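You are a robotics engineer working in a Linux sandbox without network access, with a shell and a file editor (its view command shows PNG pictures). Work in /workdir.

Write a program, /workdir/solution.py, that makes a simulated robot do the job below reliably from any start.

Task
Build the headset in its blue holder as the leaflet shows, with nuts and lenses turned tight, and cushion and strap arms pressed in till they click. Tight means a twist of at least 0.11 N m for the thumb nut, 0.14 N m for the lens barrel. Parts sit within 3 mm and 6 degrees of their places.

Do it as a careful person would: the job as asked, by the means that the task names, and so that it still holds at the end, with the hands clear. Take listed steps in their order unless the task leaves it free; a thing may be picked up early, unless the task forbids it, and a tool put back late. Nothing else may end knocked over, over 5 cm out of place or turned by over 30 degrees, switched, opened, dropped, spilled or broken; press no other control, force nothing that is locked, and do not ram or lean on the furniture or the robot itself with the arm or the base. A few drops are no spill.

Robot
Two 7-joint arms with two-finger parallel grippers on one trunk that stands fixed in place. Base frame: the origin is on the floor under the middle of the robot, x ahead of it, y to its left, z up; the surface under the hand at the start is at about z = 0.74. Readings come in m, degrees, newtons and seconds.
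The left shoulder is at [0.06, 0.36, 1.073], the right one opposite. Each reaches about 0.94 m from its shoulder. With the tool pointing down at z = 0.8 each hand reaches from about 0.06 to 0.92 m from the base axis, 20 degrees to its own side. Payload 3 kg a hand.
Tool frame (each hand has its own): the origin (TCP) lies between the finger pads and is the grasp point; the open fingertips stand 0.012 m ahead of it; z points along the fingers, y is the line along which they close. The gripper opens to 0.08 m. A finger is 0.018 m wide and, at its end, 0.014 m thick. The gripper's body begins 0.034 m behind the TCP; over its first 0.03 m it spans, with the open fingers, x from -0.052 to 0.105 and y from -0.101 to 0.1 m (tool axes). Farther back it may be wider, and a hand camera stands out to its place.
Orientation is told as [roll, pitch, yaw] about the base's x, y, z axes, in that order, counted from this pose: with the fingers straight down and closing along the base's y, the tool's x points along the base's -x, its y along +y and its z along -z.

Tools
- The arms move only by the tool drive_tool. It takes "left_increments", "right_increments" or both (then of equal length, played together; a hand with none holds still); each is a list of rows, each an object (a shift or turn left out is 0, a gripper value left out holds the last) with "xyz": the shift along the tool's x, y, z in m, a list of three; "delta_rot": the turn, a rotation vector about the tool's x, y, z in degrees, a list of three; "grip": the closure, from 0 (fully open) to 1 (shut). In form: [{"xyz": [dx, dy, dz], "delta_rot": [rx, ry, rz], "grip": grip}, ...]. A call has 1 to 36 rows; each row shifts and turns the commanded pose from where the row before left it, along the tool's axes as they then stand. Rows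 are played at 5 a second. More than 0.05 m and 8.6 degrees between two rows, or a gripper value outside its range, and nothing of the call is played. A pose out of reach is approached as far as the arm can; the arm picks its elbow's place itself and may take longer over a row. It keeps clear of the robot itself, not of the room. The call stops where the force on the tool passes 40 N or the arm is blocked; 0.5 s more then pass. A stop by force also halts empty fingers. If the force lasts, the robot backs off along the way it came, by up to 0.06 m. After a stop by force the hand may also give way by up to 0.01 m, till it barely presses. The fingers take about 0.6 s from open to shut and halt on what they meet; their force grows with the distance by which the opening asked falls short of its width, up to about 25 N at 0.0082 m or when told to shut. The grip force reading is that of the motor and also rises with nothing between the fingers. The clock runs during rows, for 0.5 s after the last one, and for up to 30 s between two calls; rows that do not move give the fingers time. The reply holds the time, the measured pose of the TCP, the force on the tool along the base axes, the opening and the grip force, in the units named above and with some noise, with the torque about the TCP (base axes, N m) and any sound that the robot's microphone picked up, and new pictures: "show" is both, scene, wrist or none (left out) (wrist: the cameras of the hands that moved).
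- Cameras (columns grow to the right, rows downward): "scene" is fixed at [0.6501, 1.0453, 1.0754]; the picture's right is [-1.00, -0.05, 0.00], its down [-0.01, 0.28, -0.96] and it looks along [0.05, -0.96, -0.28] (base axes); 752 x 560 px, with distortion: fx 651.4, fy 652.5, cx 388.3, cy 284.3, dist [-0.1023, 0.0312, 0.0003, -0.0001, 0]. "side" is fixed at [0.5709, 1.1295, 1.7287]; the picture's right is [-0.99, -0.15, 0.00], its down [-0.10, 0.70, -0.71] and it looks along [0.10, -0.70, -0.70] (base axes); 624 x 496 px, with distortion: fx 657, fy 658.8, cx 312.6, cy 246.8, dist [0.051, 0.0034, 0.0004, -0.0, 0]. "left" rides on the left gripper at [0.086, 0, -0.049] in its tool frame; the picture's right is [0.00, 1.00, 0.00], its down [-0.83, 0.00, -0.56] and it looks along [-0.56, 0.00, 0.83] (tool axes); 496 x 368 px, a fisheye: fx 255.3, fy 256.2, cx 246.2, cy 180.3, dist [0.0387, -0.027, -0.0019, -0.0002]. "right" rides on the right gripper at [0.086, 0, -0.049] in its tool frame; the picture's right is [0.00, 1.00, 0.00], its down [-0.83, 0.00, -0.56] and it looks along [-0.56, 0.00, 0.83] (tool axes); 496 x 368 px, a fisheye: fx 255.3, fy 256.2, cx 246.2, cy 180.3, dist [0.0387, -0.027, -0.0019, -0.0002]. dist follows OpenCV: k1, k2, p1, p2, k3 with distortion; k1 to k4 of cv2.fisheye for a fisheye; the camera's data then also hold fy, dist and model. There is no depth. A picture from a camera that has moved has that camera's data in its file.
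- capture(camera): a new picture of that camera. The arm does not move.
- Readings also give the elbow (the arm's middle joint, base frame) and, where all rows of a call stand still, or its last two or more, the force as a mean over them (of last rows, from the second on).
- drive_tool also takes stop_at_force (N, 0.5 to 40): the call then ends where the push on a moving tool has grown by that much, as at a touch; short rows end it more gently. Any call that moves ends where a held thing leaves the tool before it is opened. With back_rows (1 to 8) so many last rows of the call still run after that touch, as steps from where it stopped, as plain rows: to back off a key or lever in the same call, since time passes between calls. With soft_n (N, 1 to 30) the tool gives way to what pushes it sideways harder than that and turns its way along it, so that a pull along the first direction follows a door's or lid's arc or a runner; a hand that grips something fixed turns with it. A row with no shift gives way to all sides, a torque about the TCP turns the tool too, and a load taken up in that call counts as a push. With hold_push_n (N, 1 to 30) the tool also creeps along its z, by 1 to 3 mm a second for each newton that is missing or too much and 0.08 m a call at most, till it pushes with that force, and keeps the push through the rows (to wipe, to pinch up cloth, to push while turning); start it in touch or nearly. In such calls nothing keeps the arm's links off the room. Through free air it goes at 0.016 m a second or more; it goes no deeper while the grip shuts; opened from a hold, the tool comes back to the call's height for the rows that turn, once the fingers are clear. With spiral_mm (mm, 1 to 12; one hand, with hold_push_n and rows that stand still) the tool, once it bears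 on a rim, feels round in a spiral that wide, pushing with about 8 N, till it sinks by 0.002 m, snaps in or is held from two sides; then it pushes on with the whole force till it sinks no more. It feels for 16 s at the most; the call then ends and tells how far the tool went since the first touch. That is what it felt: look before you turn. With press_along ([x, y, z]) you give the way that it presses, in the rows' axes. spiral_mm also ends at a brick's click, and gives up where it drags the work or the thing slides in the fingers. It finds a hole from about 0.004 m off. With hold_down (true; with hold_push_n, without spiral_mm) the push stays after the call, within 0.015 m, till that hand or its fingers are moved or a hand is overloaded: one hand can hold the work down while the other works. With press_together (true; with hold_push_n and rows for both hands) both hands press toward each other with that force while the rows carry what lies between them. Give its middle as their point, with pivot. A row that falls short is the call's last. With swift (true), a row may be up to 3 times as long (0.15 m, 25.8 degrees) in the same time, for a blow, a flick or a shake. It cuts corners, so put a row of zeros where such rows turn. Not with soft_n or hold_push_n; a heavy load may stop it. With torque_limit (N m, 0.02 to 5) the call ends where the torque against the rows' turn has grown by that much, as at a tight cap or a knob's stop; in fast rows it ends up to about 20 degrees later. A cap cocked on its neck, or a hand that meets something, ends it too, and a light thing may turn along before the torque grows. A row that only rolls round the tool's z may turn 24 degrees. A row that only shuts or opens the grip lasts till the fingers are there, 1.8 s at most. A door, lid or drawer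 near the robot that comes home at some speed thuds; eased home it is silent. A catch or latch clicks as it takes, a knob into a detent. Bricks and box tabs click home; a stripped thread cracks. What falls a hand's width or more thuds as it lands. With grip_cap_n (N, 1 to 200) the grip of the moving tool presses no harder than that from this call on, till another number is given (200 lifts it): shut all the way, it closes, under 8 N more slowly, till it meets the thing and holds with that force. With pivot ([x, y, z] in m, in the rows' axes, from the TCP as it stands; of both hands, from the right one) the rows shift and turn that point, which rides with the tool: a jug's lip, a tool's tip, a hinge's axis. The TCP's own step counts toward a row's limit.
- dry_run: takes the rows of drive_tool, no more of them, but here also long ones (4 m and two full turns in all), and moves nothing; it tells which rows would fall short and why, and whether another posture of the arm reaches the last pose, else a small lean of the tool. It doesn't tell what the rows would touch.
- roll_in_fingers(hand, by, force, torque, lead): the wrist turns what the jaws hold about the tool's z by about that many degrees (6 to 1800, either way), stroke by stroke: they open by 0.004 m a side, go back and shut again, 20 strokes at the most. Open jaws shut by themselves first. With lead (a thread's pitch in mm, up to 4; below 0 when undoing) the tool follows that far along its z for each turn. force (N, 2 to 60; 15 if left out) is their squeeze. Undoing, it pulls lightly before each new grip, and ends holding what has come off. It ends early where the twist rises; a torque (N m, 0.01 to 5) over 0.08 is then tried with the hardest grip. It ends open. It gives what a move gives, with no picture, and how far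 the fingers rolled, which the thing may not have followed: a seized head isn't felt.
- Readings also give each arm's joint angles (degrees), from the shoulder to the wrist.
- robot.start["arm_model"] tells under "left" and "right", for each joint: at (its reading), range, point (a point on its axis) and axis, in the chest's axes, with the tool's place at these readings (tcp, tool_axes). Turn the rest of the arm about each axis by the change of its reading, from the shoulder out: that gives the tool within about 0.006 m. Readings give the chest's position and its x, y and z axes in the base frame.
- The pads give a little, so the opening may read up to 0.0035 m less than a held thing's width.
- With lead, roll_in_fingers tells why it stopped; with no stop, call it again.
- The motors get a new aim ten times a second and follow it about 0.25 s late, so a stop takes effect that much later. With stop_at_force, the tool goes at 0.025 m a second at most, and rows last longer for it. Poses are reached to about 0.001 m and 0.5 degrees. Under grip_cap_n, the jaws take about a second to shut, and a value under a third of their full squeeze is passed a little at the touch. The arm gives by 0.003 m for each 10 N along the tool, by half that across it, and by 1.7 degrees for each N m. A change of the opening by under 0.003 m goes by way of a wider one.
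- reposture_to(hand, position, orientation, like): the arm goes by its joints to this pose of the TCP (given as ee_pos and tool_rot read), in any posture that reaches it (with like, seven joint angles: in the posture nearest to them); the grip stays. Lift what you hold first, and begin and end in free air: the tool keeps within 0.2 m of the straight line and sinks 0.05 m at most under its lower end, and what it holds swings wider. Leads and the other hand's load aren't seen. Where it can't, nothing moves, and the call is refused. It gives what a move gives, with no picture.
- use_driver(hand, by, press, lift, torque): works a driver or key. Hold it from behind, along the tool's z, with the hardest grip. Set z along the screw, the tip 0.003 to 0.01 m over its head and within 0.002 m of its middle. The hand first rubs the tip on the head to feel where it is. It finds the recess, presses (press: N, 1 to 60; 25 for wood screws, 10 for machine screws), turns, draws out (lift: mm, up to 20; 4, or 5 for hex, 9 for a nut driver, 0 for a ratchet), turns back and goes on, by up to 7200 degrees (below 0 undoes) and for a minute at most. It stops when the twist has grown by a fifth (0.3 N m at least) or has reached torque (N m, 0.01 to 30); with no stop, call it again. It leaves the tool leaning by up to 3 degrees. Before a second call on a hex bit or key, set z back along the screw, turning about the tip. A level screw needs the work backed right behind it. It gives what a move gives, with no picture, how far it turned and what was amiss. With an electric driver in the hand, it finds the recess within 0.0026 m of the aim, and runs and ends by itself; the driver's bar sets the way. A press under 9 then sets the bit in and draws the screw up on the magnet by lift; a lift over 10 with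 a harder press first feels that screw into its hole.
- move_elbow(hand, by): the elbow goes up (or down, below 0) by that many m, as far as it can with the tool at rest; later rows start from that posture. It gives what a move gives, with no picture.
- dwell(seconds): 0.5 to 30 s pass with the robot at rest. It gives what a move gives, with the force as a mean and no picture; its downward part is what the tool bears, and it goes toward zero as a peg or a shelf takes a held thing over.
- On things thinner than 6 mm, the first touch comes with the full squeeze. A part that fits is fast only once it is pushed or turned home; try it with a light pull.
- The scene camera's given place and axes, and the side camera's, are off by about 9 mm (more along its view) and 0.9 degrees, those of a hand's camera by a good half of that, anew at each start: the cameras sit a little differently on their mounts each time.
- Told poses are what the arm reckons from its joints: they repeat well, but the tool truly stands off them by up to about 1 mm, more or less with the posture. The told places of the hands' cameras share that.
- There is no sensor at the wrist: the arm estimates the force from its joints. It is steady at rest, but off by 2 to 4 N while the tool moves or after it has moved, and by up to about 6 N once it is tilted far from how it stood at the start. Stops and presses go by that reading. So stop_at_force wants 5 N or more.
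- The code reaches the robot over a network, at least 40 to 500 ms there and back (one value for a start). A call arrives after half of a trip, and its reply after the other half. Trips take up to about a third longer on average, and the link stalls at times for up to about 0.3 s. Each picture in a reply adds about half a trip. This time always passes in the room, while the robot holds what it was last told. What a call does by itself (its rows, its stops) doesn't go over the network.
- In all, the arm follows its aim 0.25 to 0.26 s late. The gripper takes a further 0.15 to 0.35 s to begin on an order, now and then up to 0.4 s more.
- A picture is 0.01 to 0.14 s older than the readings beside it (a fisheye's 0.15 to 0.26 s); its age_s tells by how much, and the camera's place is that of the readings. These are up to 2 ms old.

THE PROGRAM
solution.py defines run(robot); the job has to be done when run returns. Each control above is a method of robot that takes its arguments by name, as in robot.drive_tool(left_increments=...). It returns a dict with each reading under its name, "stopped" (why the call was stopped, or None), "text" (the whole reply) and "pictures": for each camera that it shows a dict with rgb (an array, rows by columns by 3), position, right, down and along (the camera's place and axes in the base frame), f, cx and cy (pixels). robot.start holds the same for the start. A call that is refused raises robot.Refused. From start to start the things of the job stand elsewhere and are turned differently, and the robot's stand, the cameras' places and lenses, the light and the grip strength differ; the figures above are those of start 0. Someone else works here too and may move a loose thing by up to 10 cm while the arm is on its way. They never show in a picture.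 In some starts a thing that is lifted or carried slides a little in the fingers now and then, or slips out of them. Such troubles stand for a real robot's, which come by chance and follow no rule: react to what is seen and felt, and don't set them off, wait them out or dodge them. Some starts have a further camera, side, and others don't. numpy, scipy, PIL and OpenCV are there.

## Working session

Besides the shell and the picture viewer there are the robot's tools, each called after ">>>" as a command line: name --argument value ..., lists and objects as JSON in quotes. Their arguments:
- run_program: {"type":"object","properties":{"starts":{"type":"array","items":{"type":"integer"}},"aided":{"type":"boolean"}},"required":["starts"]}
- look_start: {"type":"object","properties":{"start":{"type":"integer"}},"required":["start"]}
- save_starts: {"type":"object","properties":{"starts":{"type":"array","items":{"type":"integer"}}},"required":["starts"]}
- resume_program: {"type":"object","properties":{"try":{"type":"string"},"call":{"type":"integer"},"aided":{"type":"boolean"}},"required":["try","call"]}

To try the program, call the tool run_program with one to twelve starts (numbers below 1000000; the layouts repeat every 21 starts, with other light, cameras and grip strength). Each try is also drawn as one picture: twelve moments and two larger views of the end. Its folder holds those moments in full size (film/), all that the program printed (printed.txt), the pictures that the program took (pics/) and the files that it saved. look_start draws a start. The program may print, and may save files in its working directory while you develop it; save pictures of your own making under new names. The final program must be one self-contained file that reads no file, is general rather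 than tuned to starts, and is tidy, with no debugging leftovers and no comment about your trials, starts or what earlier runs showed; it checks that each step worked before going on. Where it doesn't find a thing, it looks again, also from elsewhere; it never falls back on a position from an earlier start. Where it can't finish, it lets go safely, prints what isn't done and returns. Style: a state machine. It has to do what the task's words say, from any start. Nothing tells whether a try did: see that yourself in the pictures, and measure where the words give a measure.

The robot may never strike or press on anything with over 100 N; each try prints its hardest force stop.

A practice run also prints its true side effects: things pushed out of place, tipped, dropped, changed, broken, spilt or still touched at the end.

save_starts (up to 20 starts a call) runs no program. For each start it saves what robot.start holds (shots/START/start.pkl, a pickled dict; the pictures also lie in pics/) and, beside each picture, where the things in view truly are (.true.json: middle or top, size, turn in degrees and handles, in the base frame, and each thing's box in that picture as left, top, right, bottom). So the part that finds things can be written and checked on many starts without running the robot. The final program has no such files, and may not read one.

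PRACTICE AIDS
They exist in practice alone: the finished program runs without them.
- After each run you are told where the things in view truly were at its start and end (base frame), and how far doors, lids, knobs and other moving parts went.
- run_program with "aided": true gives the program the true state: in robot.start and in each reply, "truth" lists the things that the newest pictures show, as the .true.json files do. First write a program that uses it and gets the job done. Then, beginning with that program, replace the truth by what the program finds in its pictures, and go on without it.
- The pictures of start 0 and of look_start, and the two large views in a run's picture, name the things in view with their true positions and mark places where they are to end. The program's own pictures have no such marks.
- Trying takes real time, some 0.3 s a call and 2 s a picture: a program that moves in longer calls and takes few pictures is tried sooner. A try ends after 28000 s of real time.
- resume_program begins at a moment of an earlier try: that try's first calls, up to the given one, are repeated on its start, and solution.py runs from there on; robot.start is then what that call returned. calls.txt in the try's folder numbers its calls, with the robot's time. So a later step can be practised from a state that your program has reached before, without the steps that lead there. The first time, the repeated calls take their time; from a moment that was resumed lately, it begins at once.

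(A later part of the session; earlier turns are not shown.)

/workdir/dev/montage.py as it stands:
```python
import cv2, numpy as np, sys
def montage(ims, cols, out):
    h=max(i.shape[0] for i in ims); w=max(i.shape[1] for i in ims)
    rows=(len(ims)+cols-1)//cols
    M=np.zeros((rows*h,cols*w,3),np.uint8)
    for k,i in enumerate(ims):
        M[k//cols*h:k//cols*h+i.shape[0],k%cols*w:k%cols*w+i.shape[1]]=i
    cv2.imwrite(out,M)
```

```bash
cd /workdir && ls -la . src dev runs && wc -l src/* dev/*.py
```

```text
.:
total 44
drwxr-xr-x  9 agent agent 4096 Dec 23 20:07 .
drwxr-xr-x 22 root  root  4096 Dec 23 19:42 ..
drwxr-xr-x  3 agent agent 4096 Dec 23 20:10 dev
drwxr-xr-x  2 agent agent 4096 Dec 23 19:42 pics
drwxr-xr-x  6 agent agent 4096 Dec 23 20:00 runs
drwxr-xr-x 42 agent agent 4096 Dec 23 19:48 shots
-rw-r--r--  1 agent agent 2173 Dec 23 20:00 solution.py
drwxr-xr-x  2 agent agent 4096 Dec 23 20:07 src
drwxr-xr-x  3 agent agent 4096 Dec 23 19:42 start0
drwxr-xr-x  2 agent agent 4096 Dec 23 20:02 v

dev:
total 92
drwxr-xr-x 3 agent agent  4096 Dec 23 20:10 .
drwxr-xr-x 9 agent agent  4096 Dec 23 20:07 ..
drwxr-xr-x 2 agent agent  4096 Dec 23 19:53 __pycache__
-rwxr-xr-x 1 agent agent   194 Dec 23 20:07 build.sh
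-rw-r--r-- 1 agent agent  1956 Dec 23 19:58 common.py
-rw-r--r-- 1 agent agent  2735 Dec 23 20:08 dimfit.py
-rw-r--r-- 1 agent agent  1827 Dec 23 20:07 dv.py
-rw-r--r-- 1 agent agent  2044 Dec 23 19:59 meas.py
-rw-r--r-- 1 agent agent  2770 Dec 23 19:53 mo.py
-rw-r--r-- 1 agent agent   328 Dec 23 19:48 montage.py
-rw-r--r-- 1 agent agent   581 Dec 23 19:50 show.py
-rw-r--r-- 1 agent agent  2144 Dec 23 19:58 siftcal.py
-rw-r--r-- 1 agent agent 25037 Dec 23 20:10 sol.py
-rw-r--r-- 1 agent agent   753 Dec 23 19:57 t1.py
-rw-r--r-- 1 agent agent   423 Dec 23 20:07 t2.py
-rw-r--r-- 1 agent agent  3527 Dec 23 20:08 t3.py
-rw-r--r-- 1 agent agent  1083 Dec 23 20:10 t4.py

runs:
total 24
drwxr-xr-x 6 agent agent 4096 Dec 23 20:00 .
drwxr-xr-x 9 agent agent 4096 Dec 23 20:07 ..
drwxr-xr-x 3 agent agent 4096 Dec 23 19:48 003_start2
drwxr-xr-x 4 agent agent 4096 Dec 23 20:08 004_start0
drwxr-xr-x 4 agent agent 4096 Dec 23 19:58 005_start0
drwxr-xr-x 4 agent agent 4096 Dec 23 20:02 006_start0

src:
total 44
drwxr-xr-x 2 agent agent 4096 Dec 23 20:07 .
drwxr-xr-x 9 agent agent 4096 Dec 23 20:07 ..
-rw-r--r-- 1 agent agent  198 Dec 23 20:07 00_head.py
-rw-r--r-- 1 agent agent 2322 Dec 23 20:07 10_geometry.py
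-rw-r--r-- 1 agent agent 6557 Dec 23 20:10 20_shape.py
-rw-r--r-- 1 agent agent 7062 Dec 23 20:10 30_models.py
-rw-r--r-- 1 agent agent 8891 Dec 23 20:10 40_vision.py
   10 src/00_head.py
   88 src/10_geometry.py
  132 src/20_shape.py
  162 src/30_models.py
  166 src/40_vision.py
   37 dev/common.py
   39 dev/dimfit.py
   28 dev/dv.py
   32 dev/meas.py
   50 dev/mo.py
    8 dev/montage.py
   15 dev/show.py
   37 dev/siftcal.py
  565 dev/sol.py
   14 dev/t1.py
    9 dev/t2.py
   40 dev/t3.py
   14 dev/t4.py
 1446 total
```

```bash
cd /workdir && cat src/00_head.py src/10_geometry.py src/20_shape.py src/30_models.py
```

```text
import collections
import itertools
import math

import cv2
import numpy as np
from scipy import ndimage, optimize, special
from scipy.spatial.transform import Rotation
from scipy.stats import qmc

# ---------------------------------------------------------------- geometry

def placed(x=0.0, y=0.0, z=0.0, yaw=0.0):
    """An upright pose."""
    c, s = math.cos(math.radians(yaw)), math.sin(math.radians(yaw))
    return np.array([[c, -s, 0, x], [s, c, 0, y], [0, 0, 1, z], [0, 0, 0, 1.0]])


def frame(axes, origin):
    pose = np.eye(4)
    pose[:3, :3], pose[:3, 3] = axes, origin
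    return pose


def turn(vector):
    """The rotation matrix of a rotation vector in degrees."""
    return cv2.Rodrigues(np.radians(np.asarray(vector, float)))[0]


def turn_of(axes):
    return Rotation.from_matrix(axes[:3, :3]).as_rotvec(degrees=True)


def motion(six):
    """A pose from a shift and a rotation vector."""
    return frame(turn(six[3:]), six[:3])


def six_of(pose):
    return np.r_[pose[:3, 3], turn_of(pose)]


def inverse(pose):
    return frame(pose[:3, :3].T, -pose[:3, :3].T @ pose[:3, 3])


def apply(pose, points):
    return np.asarray(points, float) @ pose[:3, :3].T + pose[:3, 3]


def shifted(pose, shift):
    return frame(pose[:3, :3], pose[:3, 3] + shift)


def raised(pose, height):
    return shifted(pose, [0, 0, height])


def yaw_of(pose):
    return math.degrees(math.atan2(pose[1, 0] - pose[0, 1], pose[0, 0] + pose[1, 1]))


def tilt_of(pose):
    return math.degrees(math.acos(min(1.0, max(-1.0, pose[2, 2]))))


def wrap(angle, period=360.0):
    return (angle + period / 2) % period - period / 2


def unit(vector):
    return vector / np.maximum(np.linalg.norm(vector, axis=-1, keepdims=True), 1e-9)


def distance(a, b):
    return float(np.linalg.norm(a[:3, 3] - b[:3, 3]))


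def rectangle(u, v, length, width):
    return np.array([[1, -1], [1, 1], [-1, 1], [-1, -1]]) * [length / 2, width / 2] + [u, v]


def circle(u, v, radius, sides=24):
    angles = np.arange(sides) * 2 * np.pi / sides
    return np.c_[u + radius * np.cos(angles), v + radius * np.sin(angles)]


def mirrored(half):
    """A closed outline from its right half, given from front to back."""
    half = np.array(half, float)
    return np.r_[half, half[::-1] * [-1, 1]]


def inset(outline, by):
    along = unit(np.roll(outline, -1, 0) - outline)
    inward = np.c_[-along[:, 1], along[:, 0]]
    both = inward + np.roll(inward, 1, 0)
    return outline + by * both / np.sum(both * inward, 1, keepdims=True)
# ---------------------------------------------------------------- models of things

UP, NOWHERE = (0, 0, 1), (0, 0, 0)


class Shape:
    """A rigid thing in its own frame: upright prisms, and the edges a camera sees of them.

    An edge's sign is 1 where the thing's side of it is the brighter, -1 where it is the
    darker and 0 where that depends on the light.
    """

    CELL = 0.5
    BORDER = 30.0

    def __init__(self, spacing):
        self.spacing = spacing
        self.samples, self.prisms, self.swatches = [], [], []
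        self.lines = 0

    def line(self, a, b, sign=0, weight=1.0, seen=NOWHERE, unseen=NOWHERE):
        """A straight edge that counts while one face looks toward the camera and another away."""
        a, b = np.array(a, float), np.array(b, float)
        length = np.linalg.norm(b - a)
        margin = 1.0 if length > 9 else 0.0
        count = max(1, round((length - 2 * margin) / self.spacing)) if weight else 0
        for s in margin + (np.arange(count) + 0.5) / max(count, 1) * (length - 2 * margin):
            self.samples.append([*(a + (b - a) * s / length), *((b - a) / length), sign, weight,
                                 *seen, *unseen, self.lines])
        self.lines += 1

    def mark(self, outline, z, sign=0, weight=1.0):
        """A level outline, with the thing on the left of its way."""
        for a, b in zip(outline, np.roll(outline, -1, 0)):
            self.line([*a, z], [*b, z], sign, weight, UP)

    def walls(self, outline, low, high, sign=0, top=1.0, crease=0.5, sides=0.5, foot=0.5):
        """The edges of upright walls, weighted by kind; a crease is a top edge over a wall in view."""
        ends = np.roll(outline, -1, 0)
        along = unit(ends - outline)
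        outward = np.c_[along[:, 1], -along[:, 0], np.zeros(len(along))]
        for a, b, before, face in zip(outline, ends, np.roll(outward, 1, 0), outward):
            self.line([*a, high], [*b, high], sign, top, UP, face)
            self.line([*a, high], [*b, high], 1, crease, UP, -face)
            self.line([*a, low], [*b, low], sign if sign < 0 else 0, foot, face)
            self.line([*a, low], [*a, high], sign if sign < 0 else 0, sides, before, face)
            self.line([*a, high], [*a, low], sign if sign < 0 else 0, sides, face, before)

    def prism(self, outline, low, high, holes=(), **edges):
        """A solid with the edges of its outer walls."""
        self.bulk(outline, low, high, holes)
        self.walls(outline, low, high, **edges)

    def bulk(self, outline, low, high, holes=()):
        """A solid that hides and obstructs."""
        self.prisms.append((low, high, outline, holes))

    def swatch(self, colour, points, z):
        """Places where the thing shows a known colour."""
        self.swatches.append((colour, np.c_[np.array(points, float), np.full(len(points), z)]))

    def finish(self):
        table = np.array(self.samples)
        self.points, self.tangents = table[:, :3], table[:, 3:6]
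        self.signs, self.weights = table[:, 6], table[:, 7]
        self.faces = table[:, 8:14].reshape(-1, 2, 3)
        self.ids = table[:, 14].astype(int)
        corners = np.concatenate([outline for _, _, outline, _ in self.prisms])
        self.height = max(high for _, high, _, _ in self.prisms)
        self.radius = float(np.linalg.norm(corners, axis=1).max())
        self.origin = corners.min(0) - self.BORDER
        size = np.ceil((corners.max(0) + self.BORDER - self.origin) / self.CELL).astype(int)
        layers = {}
        for low, high, outline, holes in self.prisms:
            mask = np.zeros(4 * size[::-1], np.uint8)
            for ring, value in [(outline, 255)] + [(hole, 0) for hole in holes]:
                cells = np.round((ring - self.origin) / self.CELL * 4 - 0.5).astype(np.int32)
                cv2.fillPoly(mask, [cells], value)
            mask = cv2.resize(mask, tuple(size), interpolation=cv2.INTER_AREA) > 160
            layers[low, high] = layers.get((low, high), False) | mask
        self.layers = []
        for (low, high), mask in layers.items():
            outside, inside = ndimage.distance_transform_edt(~mask), ndimage.distance_transform_edt(mask)
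            field = np.where(mask, 0.5 - inside, outside - 0.5) * self.CELL
            self.layers.append((low, high, field.astype(np.float32).T))
        return self

    def clearance(self, points):
        """How far points in the thing's frame are from it; negative inside, BORDER at most."""
        size = self.layers[0][2].shape
        cells = np.floor((points[..., :2] - self.origin) / self.CELL).astype(int)
        i, j = np.clip(cells[..., 0], 0, size[0] - 1), np.clip(cells[..., 1], 0, size[1] - 1)
        least = np.full(points.shape[:-1], self.BORDER)
        for low, high, field in self.layers:
            across = field[i, j]
            over = np.maximum(points[..., 2] - high, low - points[..., 2])
            gap = np.hypot(np.maximum(across, 0), np.maximum(over, 0))
            least = np.minimum(least, gap + np.minimum(np.maximum(across, over), 0))
        return least

    def hides(self, points, eye):
        """Which points, in the thing's frame, it hides from the eye."""
        way = unit(eye - points)
        hidden = np.zeros(len(points), bool)
        nearest = np.clip(-np.sum(points * way, 1), 0, None)
        near = np.linalg.norm(points + way * nearest[:, None], axis=1) < self.radius + self.height
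        index = np.flatnonzero(near)
        reach = np.linalg.norm(eye - points[index], axis=1)
        gone = np.full(len(index), 1.0)
        for _ in range(40):
            if not len(index):
                break
            gap = self.clearance(points[index] + way[index] * gone[:, None])
            hidden[index[gap < -0.3]] = True
            gone = gone + np.maximum(gap, 1.0)
            going = (gap >= -0.3) & (gone < reach)
            index, gone, reach = index[going], gone[going], reach[going]
        return hidden


def grid(u, v, length, width, columns, rows):
    us = np.linspace(-length / 2, length / 2, columns) if columns > 1 else [0]
    vs = np.linspace(-width / 2, width / 2, rows) if rows > 1 else [0]
    return [(u + a, v + b) for a in us for b in vs]


def around(outline, count):
    """Points spread evenly along a closed outline."""
    ring = np.r_[outline, outline[:1]]
    run = np.r_[0, np.cumsum(np.linalg.norm(np.diff(ring, axis=0), axis=1))]
    at = (np.arange(count) + 0.5) / count * run[-1]
    return np.c_[np.interp(at, run, ring[:, 0]), np.interp(at, run, ring[:, 1])]
# The headset's frame: x runs along it, y from the nose to the brow, z up from the bench.
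STUD = 73.0
EYE = (32.0, 6.0)
POCKET = (47.0, -33.5)
BAY = 39.0
SOCKET = 99.6
BROW = [(62.4 + 29.6 * math.sin(a), -18.4 - 29.6 * math.cos(a)) for a in np.radians(np.arange(0, 91, 22.5))]
BROW += [(u, -v) for u, v in BROW[::-1]]
VISOR = mirrored([(5, -28), (12, -32), (20, -44), (28, -48)] + BROW)
BARE = dict(crease=0, sides=0, foot=0)


def holder_shape():
    shape = Shape(4.0)
    plate = rectangle(0, 0, 235.4, 135.4)
    shape.prism(plate, 0, 6, top=0.6, **BARE)
    shape.bulk(VISOR, 6, 21, [inset(VISOR, 3)])
    shape.mark(VISOR, 21, 1)
    shape.mark(inset(VISOR, 3)[::-1], 21, 1, 0.6)
    shape.bulk(VISOR, 6, 11)
    for side in (-1, 1):
        for u, v in (50, -54.6), (50, 54.6), (98.6, 0):
            shape.prism(circle(side * u, v, 6.1, 12), 6, 15.5, sign=-1, crease=0)
        shape.prism(rectangle(side * STUD, 5, 9.6, 41.6), 11, 15, sign=1, top=0.4, crease=0.4, sides=0, foot=0)
        shape.prism(circle(side * STUD, 0, 2.5, 12), 15, 55, top=0, crease=0, sides=0.4, foot=0)
        shape.bulk(circle(side * STUD, 0, 2.5, 12), 15, 60)
        shape.mark(circle(side * POCKET[0], POCKET[1], 5, 12), 11.2, -1, 2.0)
        shape.bulk(rectangle(side * POCKET[0], POCKET[1], 21.2, 21.2), 11, 16.5,
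                   [rectangle(side * POCKET[0], POCKET[1], 17, 17)])
    shape.swatch('blue', around(inset(plate, 4), 28), 6)
    shape.swatch('blue', [(0, -40), (0, -46), (0, -52), (-8, -46), (8, -46)], 6)
    shape.swatch('white', grid(0, 10, 110, 30, 5, 2), 11)
    return shape.finish()


def camera_shape():
    shape = Shape(1.5)
    shape.prism(rectangle(0, 0, 16, 16), 0, 16, sides=1.0, foot=0.6)
    shape.mark(rectangle(0, 0, 9, 9), 16, -1)
    shape.swatch('orange', around(rectangle(0, 0, 12.5, 12.5), 8), 16)
    shape.swatch('bench', circle(0, 0, 22, 6), 0)
    return shape.finish()


def board_shape():
    shape = Shape(3.0)
    shape.prism(rectangle(0, 0, 160, 56), 0, 2, crease=0, sides=0, foot=1.0)
    shape.prism(rectangle(0, 0, 16, 32), 2, 12.5, top=0.3, **BARE)
    for u, length, width in (-BAY, 49, 37), (BAY, 41, 41):
        bay = rectangle(u, 0, length, width)
        shape.prism(inset(bay, -2), 2, 5.5, [bay], sign=-1, top=0.4, crease=0, sides=0, foot=0.4)
        shape.walls(bay[::-1], 2, 5.5, sign=-1, top=0.4, crease=0, sides=0, foot=0.4)
    for side in (-1, 1):
        shape.mark(circle(side * STUD, -6, 5.1, 12), 2, 1, 2.0)
    shape.swatch('green', grid(-BAY, 0, 36, 22, 4, 3) + grid(BAY, 0, 26, 26, 3, 3) + grid(0, 15, 146, 0, 2, 1), 2)
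    shape.swatch('bench', around(rectangle(0, 0, 176, 72), 12), 0)
    return shape.finish()


def battery_shape():
    shape = Shape(2.5)
    shape.prism(rectangle(0, 0, 48, 36), 0, 10)
    for side in (-1, 1):
        shape.line((side * 18, -17, 10), (side * 18, 17, 10))
        shape.swatch('yellow', grid(side * 21, 0, 0, 26, 1, 4), 10)
    shape.swatch('white', grid(0, 0, 28, 28, 2, 3), 10)
    return shape.finish()


def fan_shape():
    shape = Shape(2.5)
    shape.prism(rectangle(0, 0, 40, 40), 0, 10, sign=-1, crease=0, foot=1.0, sides=1.0)
    shape.mark(circle(0, 0, 7, 12), 10, 1, 0.7)
    shape.swatch('dark', grid(0, 0, 32, 32, 4, 4), 10)
    shape.swatch('bench', around(rectangle(0, 0, 60, 60), 12), 0)
    return shape.finish()


def carrier_shape():
    shape = Shape(3.0)
    shape.prism(rectangle(0, 0, 160, 56), 12, 15, crease=0.7, sides=0, foot=0.3)
    for side in (-1, 1):
        shape.bulk(rectangle(side * STUD, 0, 14, 44), 0, 12)
        bay = rectangle(side * EYE[0], 0, 45, 45)
        shape.prism(inset(bay, -2), 15, 19, [bay], sign=1, top=0.2, crease=0.2, sides=0, foot=0)
        shape.walls(bay[::-1], 15, 19, sign=1, top=0.5, crease=0.5, sides=0, foot=0)
        shape.mark(circle(side * STUD, -6, 3.2, 12), 15, -1, 2.0)
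        shape.swatch('grey', grid(side * EYE[0], 0, 30, 30, 3, 3) + grid(side * 69, 12, 10, 18, 2, 2), 15)
    shape.swatch('bench', around(rectangle(0, 0, 190, 86), 12), 0)
    return shape.finish()


def screen_shape():
    shape = Shape(2.5)
    shape.prism(rectangle(0, 0, 44, 44), 0, 9, top=0.4, crease=0.4)
    shape.mark(rectangle(0, 0, 40.5, 40.5), 9, -1)
    shape.swatch('navy', grid(0, 0, 32, 32, 4, 4), 9)
    shape.swatch('bench', around(rectangle(0, 0, 64, 64), 8), 0)
    return shape.finish()


def housing_shape():
    shape = Shape(3.5)
    eyes = [circle(side * EYE[0], EYE[1], 20.6) for side in (-1, 1)]
    shape.prism(VISOR, 0, 34, [inset(VISOR, 3)], sign=1, sides=0.3, foot=0.3)
    shape.mark(inset(VISOR, 3)[::-1], 34, 1)
    shape.bulk(VISOR, 23, 26.5, eyes)
    for side, eye in zip((-1, 1), eyes):
        shape.prism(circle(side * EYE[0], EYE[1], 23), 26.5, 31, [eye], sign=1, top=0.2, crease=0.2, sides=0, foot=0)
        shape.mark(eye[::-1], 31, 0, 0.3)
        shape.mark(circle(side * STUD, 0, 3.3, 8), 26.5, -1, 2.0)
        slot = rectangle(side * SOCKET, 0, 9, 19)
        shape.prism(rectangle(side * 99.6, 0, 14.8, 25), 12, 32, [slot], sign=1, sides=0, foot=0)
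        shape.mark(slot[::-1], 32, 1)
        shape.swatch('dark', [(side * u, v) for u, v in ((0, 36), (20, 37), (45, 36), (66, 28), (74, 14), (74, -16),
                                                         (62, -32), (40, -32), (4, -16))], 30)
    shape.swatch('white', around(inset(VISOR, 1.5), 20), 34)
    return shape.finish()


def nut_shape():
    shape = Shape(1.5)
    shape.prism(circle(0, 0, 7.8), 6, 17, sides=1.0, foot=0.3)
    shape.prism(circle(0, 0, 6), 0, 6, top=0, crease=0, sides=0.3, foot=0.3)
    shape.mark(circle(0, 0, 2.5, 12), 17, -1, 2.0)
    shape.swatch('yellow', circle(0, 0, 5, 8), 17)
    shape.swatch('bench', circle(0, 0, 21, 6), 0)
    return shape.finish()


def lens_shape():
    shape = Shape(2.5)
    shape.prism(circle(0, 0, 24.7, 48), 8, 21.5, sign=-1, crease=0.3, sides=1.0, foot=1.0)
    shape.bulk(circle(0, 0, 19.5), 0, 8)
    shape.mark(circle(0, 0, 19, 36), 20, 1)
    shape.swatch('teal', np.r_[circle(0, 0, 13, 8), circle(0, 0, 6, 4)], 20)
    shape.swatch('dark', circle(0, 0, 22, 8), 21)
    shape.swatch('bench', circle(0, 0, 40, 6), 0)
    return shape.finish()


def cushion_shape():
    shape = Shape(3.5)
    ring = mirrored([(25, -48)] + BROW)
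    wall = np.r_[ring, inset(ring, 14)[::-1]]
    shape.bulk(wall, 0, 40)
    shape.mark(wall, 35)
    shape.swatch('dark', around(inset(ring, 7), 40)[:36], 25)
    shape.swatch('bench', grid(0, 0, 80, 0, 5, 1) + grid(0, -41, 20, 0, 3, 1), 0)
    return shape.finish()


def strap_shape():
    shape = Shape(2.5)
    shape.prism(rectangle(10.5, 0, 98, 24.5), 0, 11, sign=1)
    shape.prism(np.array([(-38.5, 9), (-56.5, 9), (-59.5, 6.5), (-59.5, -6.5), (-56.5, -9), (-38.5, -9)]),
                2.5, 8.5, sign=-1, crease=0, foot=0.7)
    shape.mark(rectangle(49.5, 0, 3.5, 18), 11, -1)
    shape.swatch('white', grid(-25, 0, 18, 14, 3, 2) + grid(28, 0, 26, 14, 3, 2), 11)
    shape.swatch('dark', grid(-49, 0, 12, 10, 2, 2), 8.5)
    shape.swatch('bench', grid(0, 0, 90, 46, 4, 2), 0)
    return shape.finish()
```

```bash
cd /workdir && cat src/40_vision.py dev/mo.py dev/dv.py dev/common.py
```

```text
# ---------------------------------------------------------------- seeing

GAMMA = 2.2


def gripper_boxes(width):
    """The gripper as boxes in the tool's frame, each a low and a high corner; fingers first."""
    boxes = []
    for side in (-1, 1):
        for half, inner, outer, back, tip in ((9, 0, 14.5, -4, 12), (9.5, 8, 19, -12, -4),
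                                              (10, 12, 24, -20, -12), (10.5, 0, 27.5, -34, -20)):
            ys = sorted([side * (width / 2 + inner), side * (width / 2 + outer)])
            boxes.append(((-half, ys[0], back), (half, ys[1], tip)))
    boxes += [((-23, -102, -110), (23, 102, -34)), ((-53, -18, -84), (-23, 18, -43)),
              ((74, -17, -84), (113, 17, -47))]
    return np.array(boxes, float)


class View:
    """A picture of a hand's camera, with where it was taken from and what hides things in it."""

    def __init__(self, picture, tool, mount, width):
        self.picture, self.tool, self.width = picture, tool, width
        self.rgb = np.ascontiguousarray(picture['rgb'])
        self.smooth = cv2.GaussianBlur((self.rgb.astype(np.float32) / 255) ** GAMMA, (0, 0), 0.6)
        self.focal = np.array([picture['f'], picture.get('fy', picture['f'])])
        self.centre = np.array([picture['cx'], picture['cy']])
        self.remount(mount)

    def remount(self, mount):
        self.mount = mount
        self.camera = self.tool @ mount
        self.eye = self.camera[:3, 3]

    def project(self, points):
        q = (points - self.eye) @ self.camera[:3, :3]
        r = np.maximum(np.hypot(q[..., 0], q[..., 1]), 1e-9)
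        angle = np.minimum(np.arctan2(r, q[..., 2]), 1.35)
        k, square = self.picture['dist'], angle * angle
        bent = angle * (1 + square * (k[0] + square * (k[1] + square * (k[2] + square * k[3]))))
        return q[..., :2] * (bent / r)[..., None] * self.focal + self.centre

    def sample(self, image, pixels):
        pixels = pixels.astype(np.float32)
        return cv2.remap(image, pixels[..., 0], pixels[..., 1], cv2.INTER_LINEAR, borderMode=cv2.BORDER_REPLICATE)

    def shows(self, points, things=()):
        """Which points are in the picture and hidden neither by the gripper nor by the things."""
        pixels = self.project(points)
        seen = np.all((pixels > 5) & (pixels < np.array(self.rgb.shape[1::-1]) - 6), -1)
        seen &= np.linalg.norm((pixels - self.centre) / self.focal, axis=-1) < 1.0
        eye = self.mount[:3, 3]
        way = apply(inverse(self.tool), points) - eye
        way = np.where(np.abs(way) < 1e-6, 1e-6, way)
        for low, high in gripper_boxes(self.width)[:9]:
            a, b = (low - 1.2 - eye) / way, (high + 1.2 - eye) / way
            enter, leave = np.minimum(a, b).max(-1), np.maximum(a, b).min(-1)
            seen &= ~((enter < leave) & (enter < 1) & (leave > 0))
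        for shape, pose in things:
            back = inverse(pose)
            seen[seen] = ~shape.hides(apply(back, points[seen]), apply(back, self.eye))
        return seen

    def edges(self, things, others=()):
        """The edge samples of the things that are in view: points, tangents, signs, weights."""
        found = []
        for shape, pose in things:
            to_eye = apply(inverse(pose), self.eye) - shape.points
            facing = np.einsum('nkj,nj->nk', shape.faces, to_eye)
            keep = (facing[:, 0] >= 0) & (facing[:, 1] <= 0)
            keep &= np.abs(np.sum(unit(to_eye) * shape.tangents, 1)) < 0.96
            points = apply(pose, shape.points)
            keep[keep] = self.shows(points[keep], list(things) + list(others))
            found.append(np.c_[points, shape.tangents @ pose[:3, :3].T, shape.signs, shape.weights, shape.ids][keep])
        return np.concatenate(found)

    def profiles(self, edges, reach):
        """The picture's contrast across each edge sample, at every half pixel out to the reach."""
        pixels = self.project(edges[:, :3])
        along = unit(self.project(edges[:, :3] + 0.5 * edges[:, 3:6]) - pixels)
        across = np.c_[along[:, 1], -along[:, 0]]
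        steps = np.arange(-reach - 0.5, reach + 0.6, 0.5)
        line = pixels[:, None] + steps[None, :, None] * across[:, None]
        colour = sum(self.sample(self.smooth, line + k * along[:, None]) for k in (-1.2, 0, 1.2)) / 3
        slope = colour[:, 2:] - colour[:, :-2]
        bright = slope.mean(-1)
        hue = np.linalg.norm(slope - bright[..., None], axis=-1)
        sign = edges[:, 6:7]
        contrast = np.where(sign == 0, np.hypot(bright, hue), np.maximum(sign * bright, 0))
        level = colour[:, 1:-1].mean(-1) ** (1 / GAMMA)
        strength = contrast / (contrast + GAMMA * level ** (GAMMA - 1) * (0.004 + 0.025 * level) + 1e-6)
        return across, contrast, strength

    def shifts(self, points, across, about):
        """How far each edge sample moves across itself, in pixels, for each motion of a frame."""
        pixels = self.project(points)
        gradient = np.stack([np.sum((self.project(points + 0.1 * axis) - pixels) * across, 1) / 0.1
                             for axis in about[:3, :3].T], 1)
        return np.c_[gradient, np.radians(np.cross(apply(inverse(about), points), gradient))]


def nearest_peaks(contrast, strength):
    """For each profile, the offset in pixels of its best peak near the middle, and its strength."""
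    offsets = (np.arange(contrast.shape[1]) - contrast.shape[1] // 2) * 0.5
    peak = (contrast[:, 1:-1] >= contrast[:, :-2]) & (contrast[:, 1:-1] > contrast[:, 2:])
    merit = peak * strength[:, 1:-1] * np.exp(-0.5 * (offsets[1:-1] / 1.6) ** 2)
    best, rows = merit.argmax(1) + 1, np.arange(len(contrast))
    before, at, after = (contrast[rows, best + k] for k in (-1, 0, 1))
    fine = 0.25 * (before - after) / np.minimum(before - 2 * at + after, -1e-6)
    return offsets[best] + np.clip(fine, -0.25, 0.25), strength[rows, best] * (merit.max(1) > 0)


GUESSES = special.ndtri(qmc.Halton(6, seed=0).random(2000).clip(0.01, 0.99)) * 1.2
Fit = collections.namedtuple('Fit', 'change support count information')


def align(view, things, about, sigma, others=(), search=True):
    """The common motion of the things that best lays their edges on those in the picture.

    sigma is the expected shift along and turn about each axis of the frame 'about'. The result's
    change is that motion in the base frame, its support the share of edges that were found.
    """
    sigma = np.array(sigma, float)
    edges = view.edges(things, others)
    if len(edges) < 8:
        return Fit(np.eye(4), 0.0, 0, np.zeros((6, 6)))

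    def moved(six):
        change = about @ motion(six) @ inverse(about)
        return change, np.c_[apply(change, edges[:, :3]), edges[:, 3:6] @ change[:3, :3].T, edges[:, 6:]]

    six = np.zeros(6)
    for scale in (1.0, 0.45, 0.18) if search else ():
        now = moved(six)[1][::max(1, len(edges) // 200)]
        across, _, strength = view.profiles(now, 20)
        rates = view.shifts(now[:, :3], across, about)
        step = scale * math.sqrt(np.mean(np.sum((rates * sigma) ** 2, 1)))
        strength = ndimage.gaussian_filter1d(strength ** 2, max(0.5, 0.5 * step), axis=1)
        tries = np.r_[np.zeros((1, 6)), GUESSES * sigma * scale]
        cells = np.clip(np.rint(2 * tries @ rates.T).astype(int) + 40, 0, 80)
        merit = strength[np.arange(len(now)), cells] @ now[:, 7] / now[:, 7].sum()
        six = six + tries[np.argmax(merit - 0.002 * np.sum(((six + tries) / sigma) ** 2, 1))]
    if search:
        change = moved(six)[0]
        edges = view.edges([(shape, change @ pose) for shape, pose in things], others)
        if len(edges) < 8:
            return Fit(np.eye(4), 0.0, 0, np.zeros((6, 6)))
        edges = moved(six_of(inverse(motion(six))))[1]
    for tolerance in 1.5, 1.0, 0.7, 0.5, 0.5:
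        change, now = moved(six)
        across, contrast, strength = view.profiles(now, 4)
        offsets, strength = nearest_peaks(contrast, strength)
        rates = np.c_[view.shifts(now[:, :3], across, about), now[:, 6]]
        bloom, extra = 0.0, np.zeros(7)
        for _ in range(3):
            weights = now[:, 7] * strength ** 2 / (1 + ((offsets - rates @ extra) / tolerance) ** 2) ** 2
            weights = weights * 3.0 / (1 + len(now) / 150)
            information = rates.T @ (rates * weights[:, None])
            prior = 1 / np.r_[sigma, 0.3] ** 2
            extra = np.linalg.solve(information + np.diag(prior),
                                    rates.T @ (weights * offsets) - prior * np.r_[six, bloom])
        six = six + extra[:6]
    found = strength * np.exp(-0.5 * ((offsets - rates @ extra) / 0.7) ** 2)
    support = float(np.average(found, weights=now[:, 7]))
    information = information[:6, :6] - np.outer(information[:6, 6], information[6, :6]) / (information[6, 6] + prior[6])
    return Fit(moved(six)[0], support, len(now), information)
import numpy as np
from scipy.spatial.transform import Rotation as Rot
R0=np.diag([-1.,1.,-1.])
SH={'left':np.array([.06,.36,1.073]),'right':np.array([.06,-.36,1.073])}
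def rpy(r): return Rot.from_euler('xyz',r,degrees=True).as_matrix()@R0
def rv(v): return Rot.from_rotvec(v).as_matrix()
def rz(a): return rv([0,0,np.radians(a)])
def split(R):
    z=R[:,2]; ax=np.cross([0,0,-1.],z); s=np.linalg.norm(ax)
    t=ax/s*np.arctan2(s,-z[2]) if s>1e-9 else np.zeros(3)
    Y=rv(t).T@R@R0.T
    return t,np.degrees(np.arctan2(Y[1,0],Y[0,0]))
def unwrap(h,p,yaw):
    az=np.degrees(np.arctan2(p[1]-SH[h][1],p[0]-SH[h][0])); mid=az+(-45 if h=='left' else 45)
    return mid+(yaw-mid+180)%360-180
def reach(h,p,R):
    z=R[:,2]; c=p-0.207*z; d=SH[h]-c; a=d@z; r=np.linalg.norm(d-a*z)
    return 0.719-np.hypot(a,r-0.088)
class B:
    def __init__(s,robot):
        s.r=robot; s.last=robot.start; s.cmd={h:s.pose(h) for h in SH}
    def pose(s,h): return np.array(s.last[h+'_ee_pos']), rpy(s.last[h+'_tool_rot'])
    def go(s,h,p,R,grip=None,still=2,step=0.035,quiet=False,**k):
        p=np.array(p,float); p0,Ra=s.cmd[h]
        t0,y0=split(Ra); t1,y1=split(R); y0=unwrap(h,p0,y0); y1=unwrap(h,p,y1)
        n=int(max(1,np.ceil(np.linalg.norm(p-p0)/step),np.ceil((abs(y1-y0)+np.degrees(np.linalg.norm(t1-t0)))/8)))
        rows=[];Rc=Ra
        for i in range(1,n+1):
            Rn=rv(t0+(t1-t0)*i/n)@rz(y0+(y1-y0)*i/n)@R0
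            d={'xyz':(Rc.T@(p-p0)/n).tolist(),'delta_rot':np.degrees(Rot.from_matrix(Rc.T@Rn).as_rotvec()).tolist()}
            if grip is not None: d['grip']=grip
            rows.append(d); Rc=Rn
        rows+=[{'xyz':[0,0,0]}]*still
        show=k.pop('show',None)
        while rows:
            kk=dict(k)
            if len(rows)<=36 and show: kk['show']=show
            s.last=s.r.drive_tool(**{h+'_increments':rows[:36]},**kk); rows=rows[36:]
            if s.last['stopped']: break
        s.cmd[h]=(p,R)
        pm,Rm=s.pose(h)
        if s.last['stopped'] or 'out of reach' in s.last['text']: s.cmd[h]=(pm,Rm)
        if not quiet: print(h,np.round(p,4),'err',np.round((pm-p)*1e3,1),np.round(np.degrees(Rot.from_matrix(Rm@R.T).as_rotvec()),2),s.last['stopped'],'t',s.last['t'],'w',s.last[h+'_width'],'F',s.last[h+'_ft_force'],'q',np.round(s.last[h+'_joint angles']).astype(int).tolist(),'rm %.3f'%reach(h,p,R),[l for l in s.last['text'].split('\n') if ':' not in l[:28] and 'allow a turn' not in l])
        return s.last
CAM=np.array([.086,0,-.049]); ALONG=np.array([-.5626,0,.8267])
def view(P,yaw,pitch,D,off=0):
    """tool pose so the camera sees P at distance D; pitch>0 makes the camera look more straight down"""
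    R=rz(yaw)@rv([0,np.radians(pitch),0])@R0
    a=rv([0,np.radians(off),0])@ALONG
    return np.array(P)-R@(CAM+D*a),R
import sys; sys.path.insert(0,'/workdir/dev')
import common, pickle, glob, json
from montage import montage
from sol import *
np.set_printoptions(suppress=True,linewidth=200,precision=2)
NOM=frame(np.stack([[0,1,0],unit(np.array([-.8267,0,-.5626])),unit(np.array([-.5626,0,.8267]))],1),[86,0,-49])
def told(c):
    u,_,vt=np.linalg.svd(np.stack([c['right'],c['down'],c['along']],1)); return frame(u@vt,np.array(c['position'])*1e3)
def mkview(c,mount=None,width=80): return View(c,told(c)@inverse(NOM),NOM if mount is None else mount,width)
def views(run,ns):
    cal=pickle.load(open(f'/workdir/runs/{run}/cal.pkl','rb')); o=[]
    for n in ns:
        f=glob.glob(f'/workdir/runs/{run}/pics/{n:03d}_*t.png')[0]; x=cal['left' if 'left' in f else 'right']
        o.append(mkview(common.loadpic(f),NOM@motion(np.r_[x[:3]*1e3,np.degrees(x[3:])]))); o[-1].name=f[-13:-4]
    return o
def overlay(v,things,others=(),sc=3,crop=True,gamma=.8,size=None):
    e=v.edges(things,others); px=v.project(e[:,:3]) if len(e) else np.zeros((0,2))
    im=cv2.resize((255*(v.rgb[:,:,::-1]/255.)**gamma).astype(np.uint8),None,fx=sc,fy=sc,interpolation=cv2.INTER_CUBIC)
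    if len(e):
        a,c,s=v.profiles(e,4); o,s=nearest_peaks(c,s)
        for p,oo,ss in zip(px,o,s):
            q=np.round(((p+.5)*sc-.5)*4).astype(int); cv2.circle(im,tuple(q.tolist()),4,(0,255,0) if abs(oo)<.8 and ss>.4 else (0,0,255),-1,cv2.LINE_AA,2)
        if crop:
            lo=np.maximum((px.min(0)-14)*sc,0).astype(int); hi=((px.max(0)+14)*sc).astype(int); im=im[lo[1]:hi[1],lo[0]:hi[0]]
    if size:
        k=min(size[0]/im.shape[1],size[1]/im.shape[0]); im=cv2.resize(im,None,fx=k,fy=k,interpolation=cv2.INTER_AREA)
    return im
SH={n:globals()[n+'_shape']() for n in 'holder camera board battery fan carrier screen housing nut lens cushion strap'.split()}
import json,pickle,glob,cv2
import numpy as np
def things(s):
    seen={}
    for f in sorted(glob.glob(f'/workdir/shots/{s}/pics/*.true.json')):
        for t in json.load(open(f))['things']: seen[(t['name'],tuple(t['centre']))]=t
    return list(seen.values())
def start(s): return pickle.load(open(f'/workdir/shots/{s}/start.pkl','rb'))
def loadpic(f):
    c=json.load(open(f[:-4]+'.json')); c={k:(np.array(v) if isinstance(v,list) else v) for k,v in c.items()}
    c['rgb']=cv2.imread(f)[:,:,::-1].copy(); return c
def project(c,P):
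    P=np.asarray(P,float); R=np.stack([c['right'],c['down'],c['along']]); q=(P-c['position'])@R.T
    d=c['dist']
    if c['model']=='fisheye':
        r=np.hypot(q[...,0],q[...,1]); th=np.arctan2(r,q[...,2]); t2=th*th
        s=th*(1+t2*(d[0]+t2*(d[1]+t2*(d[2]+t2*d[3]))))/np.maximum(r,1e-12)
        x,y=q[...,0]*s,q[...,1]*s
    else:
        x,y=q[...,0]/q[...,2],q[...,1]/q[...,2]; r2=x*x+y*y; k=1+r2*(d[0]+r2*d[1]); x,y=x*k,y*k
    return np.stack([c['f']*x+c['cx'],c['fy']*y+c['cy']],-1)
def ortho(c,x0,x1,y0,y1,z,res):
    xs=np.arange(x1,x0,-res); ys=np.arange(y1,y0,-res)
    X,Y=np.meshgrid(xs,ys,indexing='ij'); uv=project(c,np.stack([X,Y,np.full_like(X,z)],-1)).astype(np.float32)
    return cv2.remap(c['rgb'],uv[...,0],uv[...,1],cv2.INTER_CUBIC),X,Y
from scipy.spatial.transform import Rotation as Rot
def rays(c,uv):
    x=(uv[...,0]-c['cx'])/c['f']; y=(uv[...,1]-c['cy'])/c['fy']; td=np.hypot(x,y); th=td.copy(); d=c['dist']
    for _ in range(8):
        t2=th*th; th=td/(1+t2*(d[0]+t2*(d[1]+t2*(d[2]+t2*d[3]))))
    s=np.sin(th)/np.maximum(td,1e-12)
    return np.stack([x*s,y*s,np.cos(th)],-1)
def corrected(c,x):
    R=np.stack([c['right'],c['down'],c['along']],1); u,_,vt=np.linalg.svd(R); R=u@vt
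    R2=R@Rot.from_rotvec(x[3:6]).as_matrix()
    return dict(c,position=c['position']+R@x[:3],right=R2[:,0],down=R2[:,1],along=R2[:,2])
def Rc(c): return np.stack([c['right'],c['down'],c['along']],1)
```

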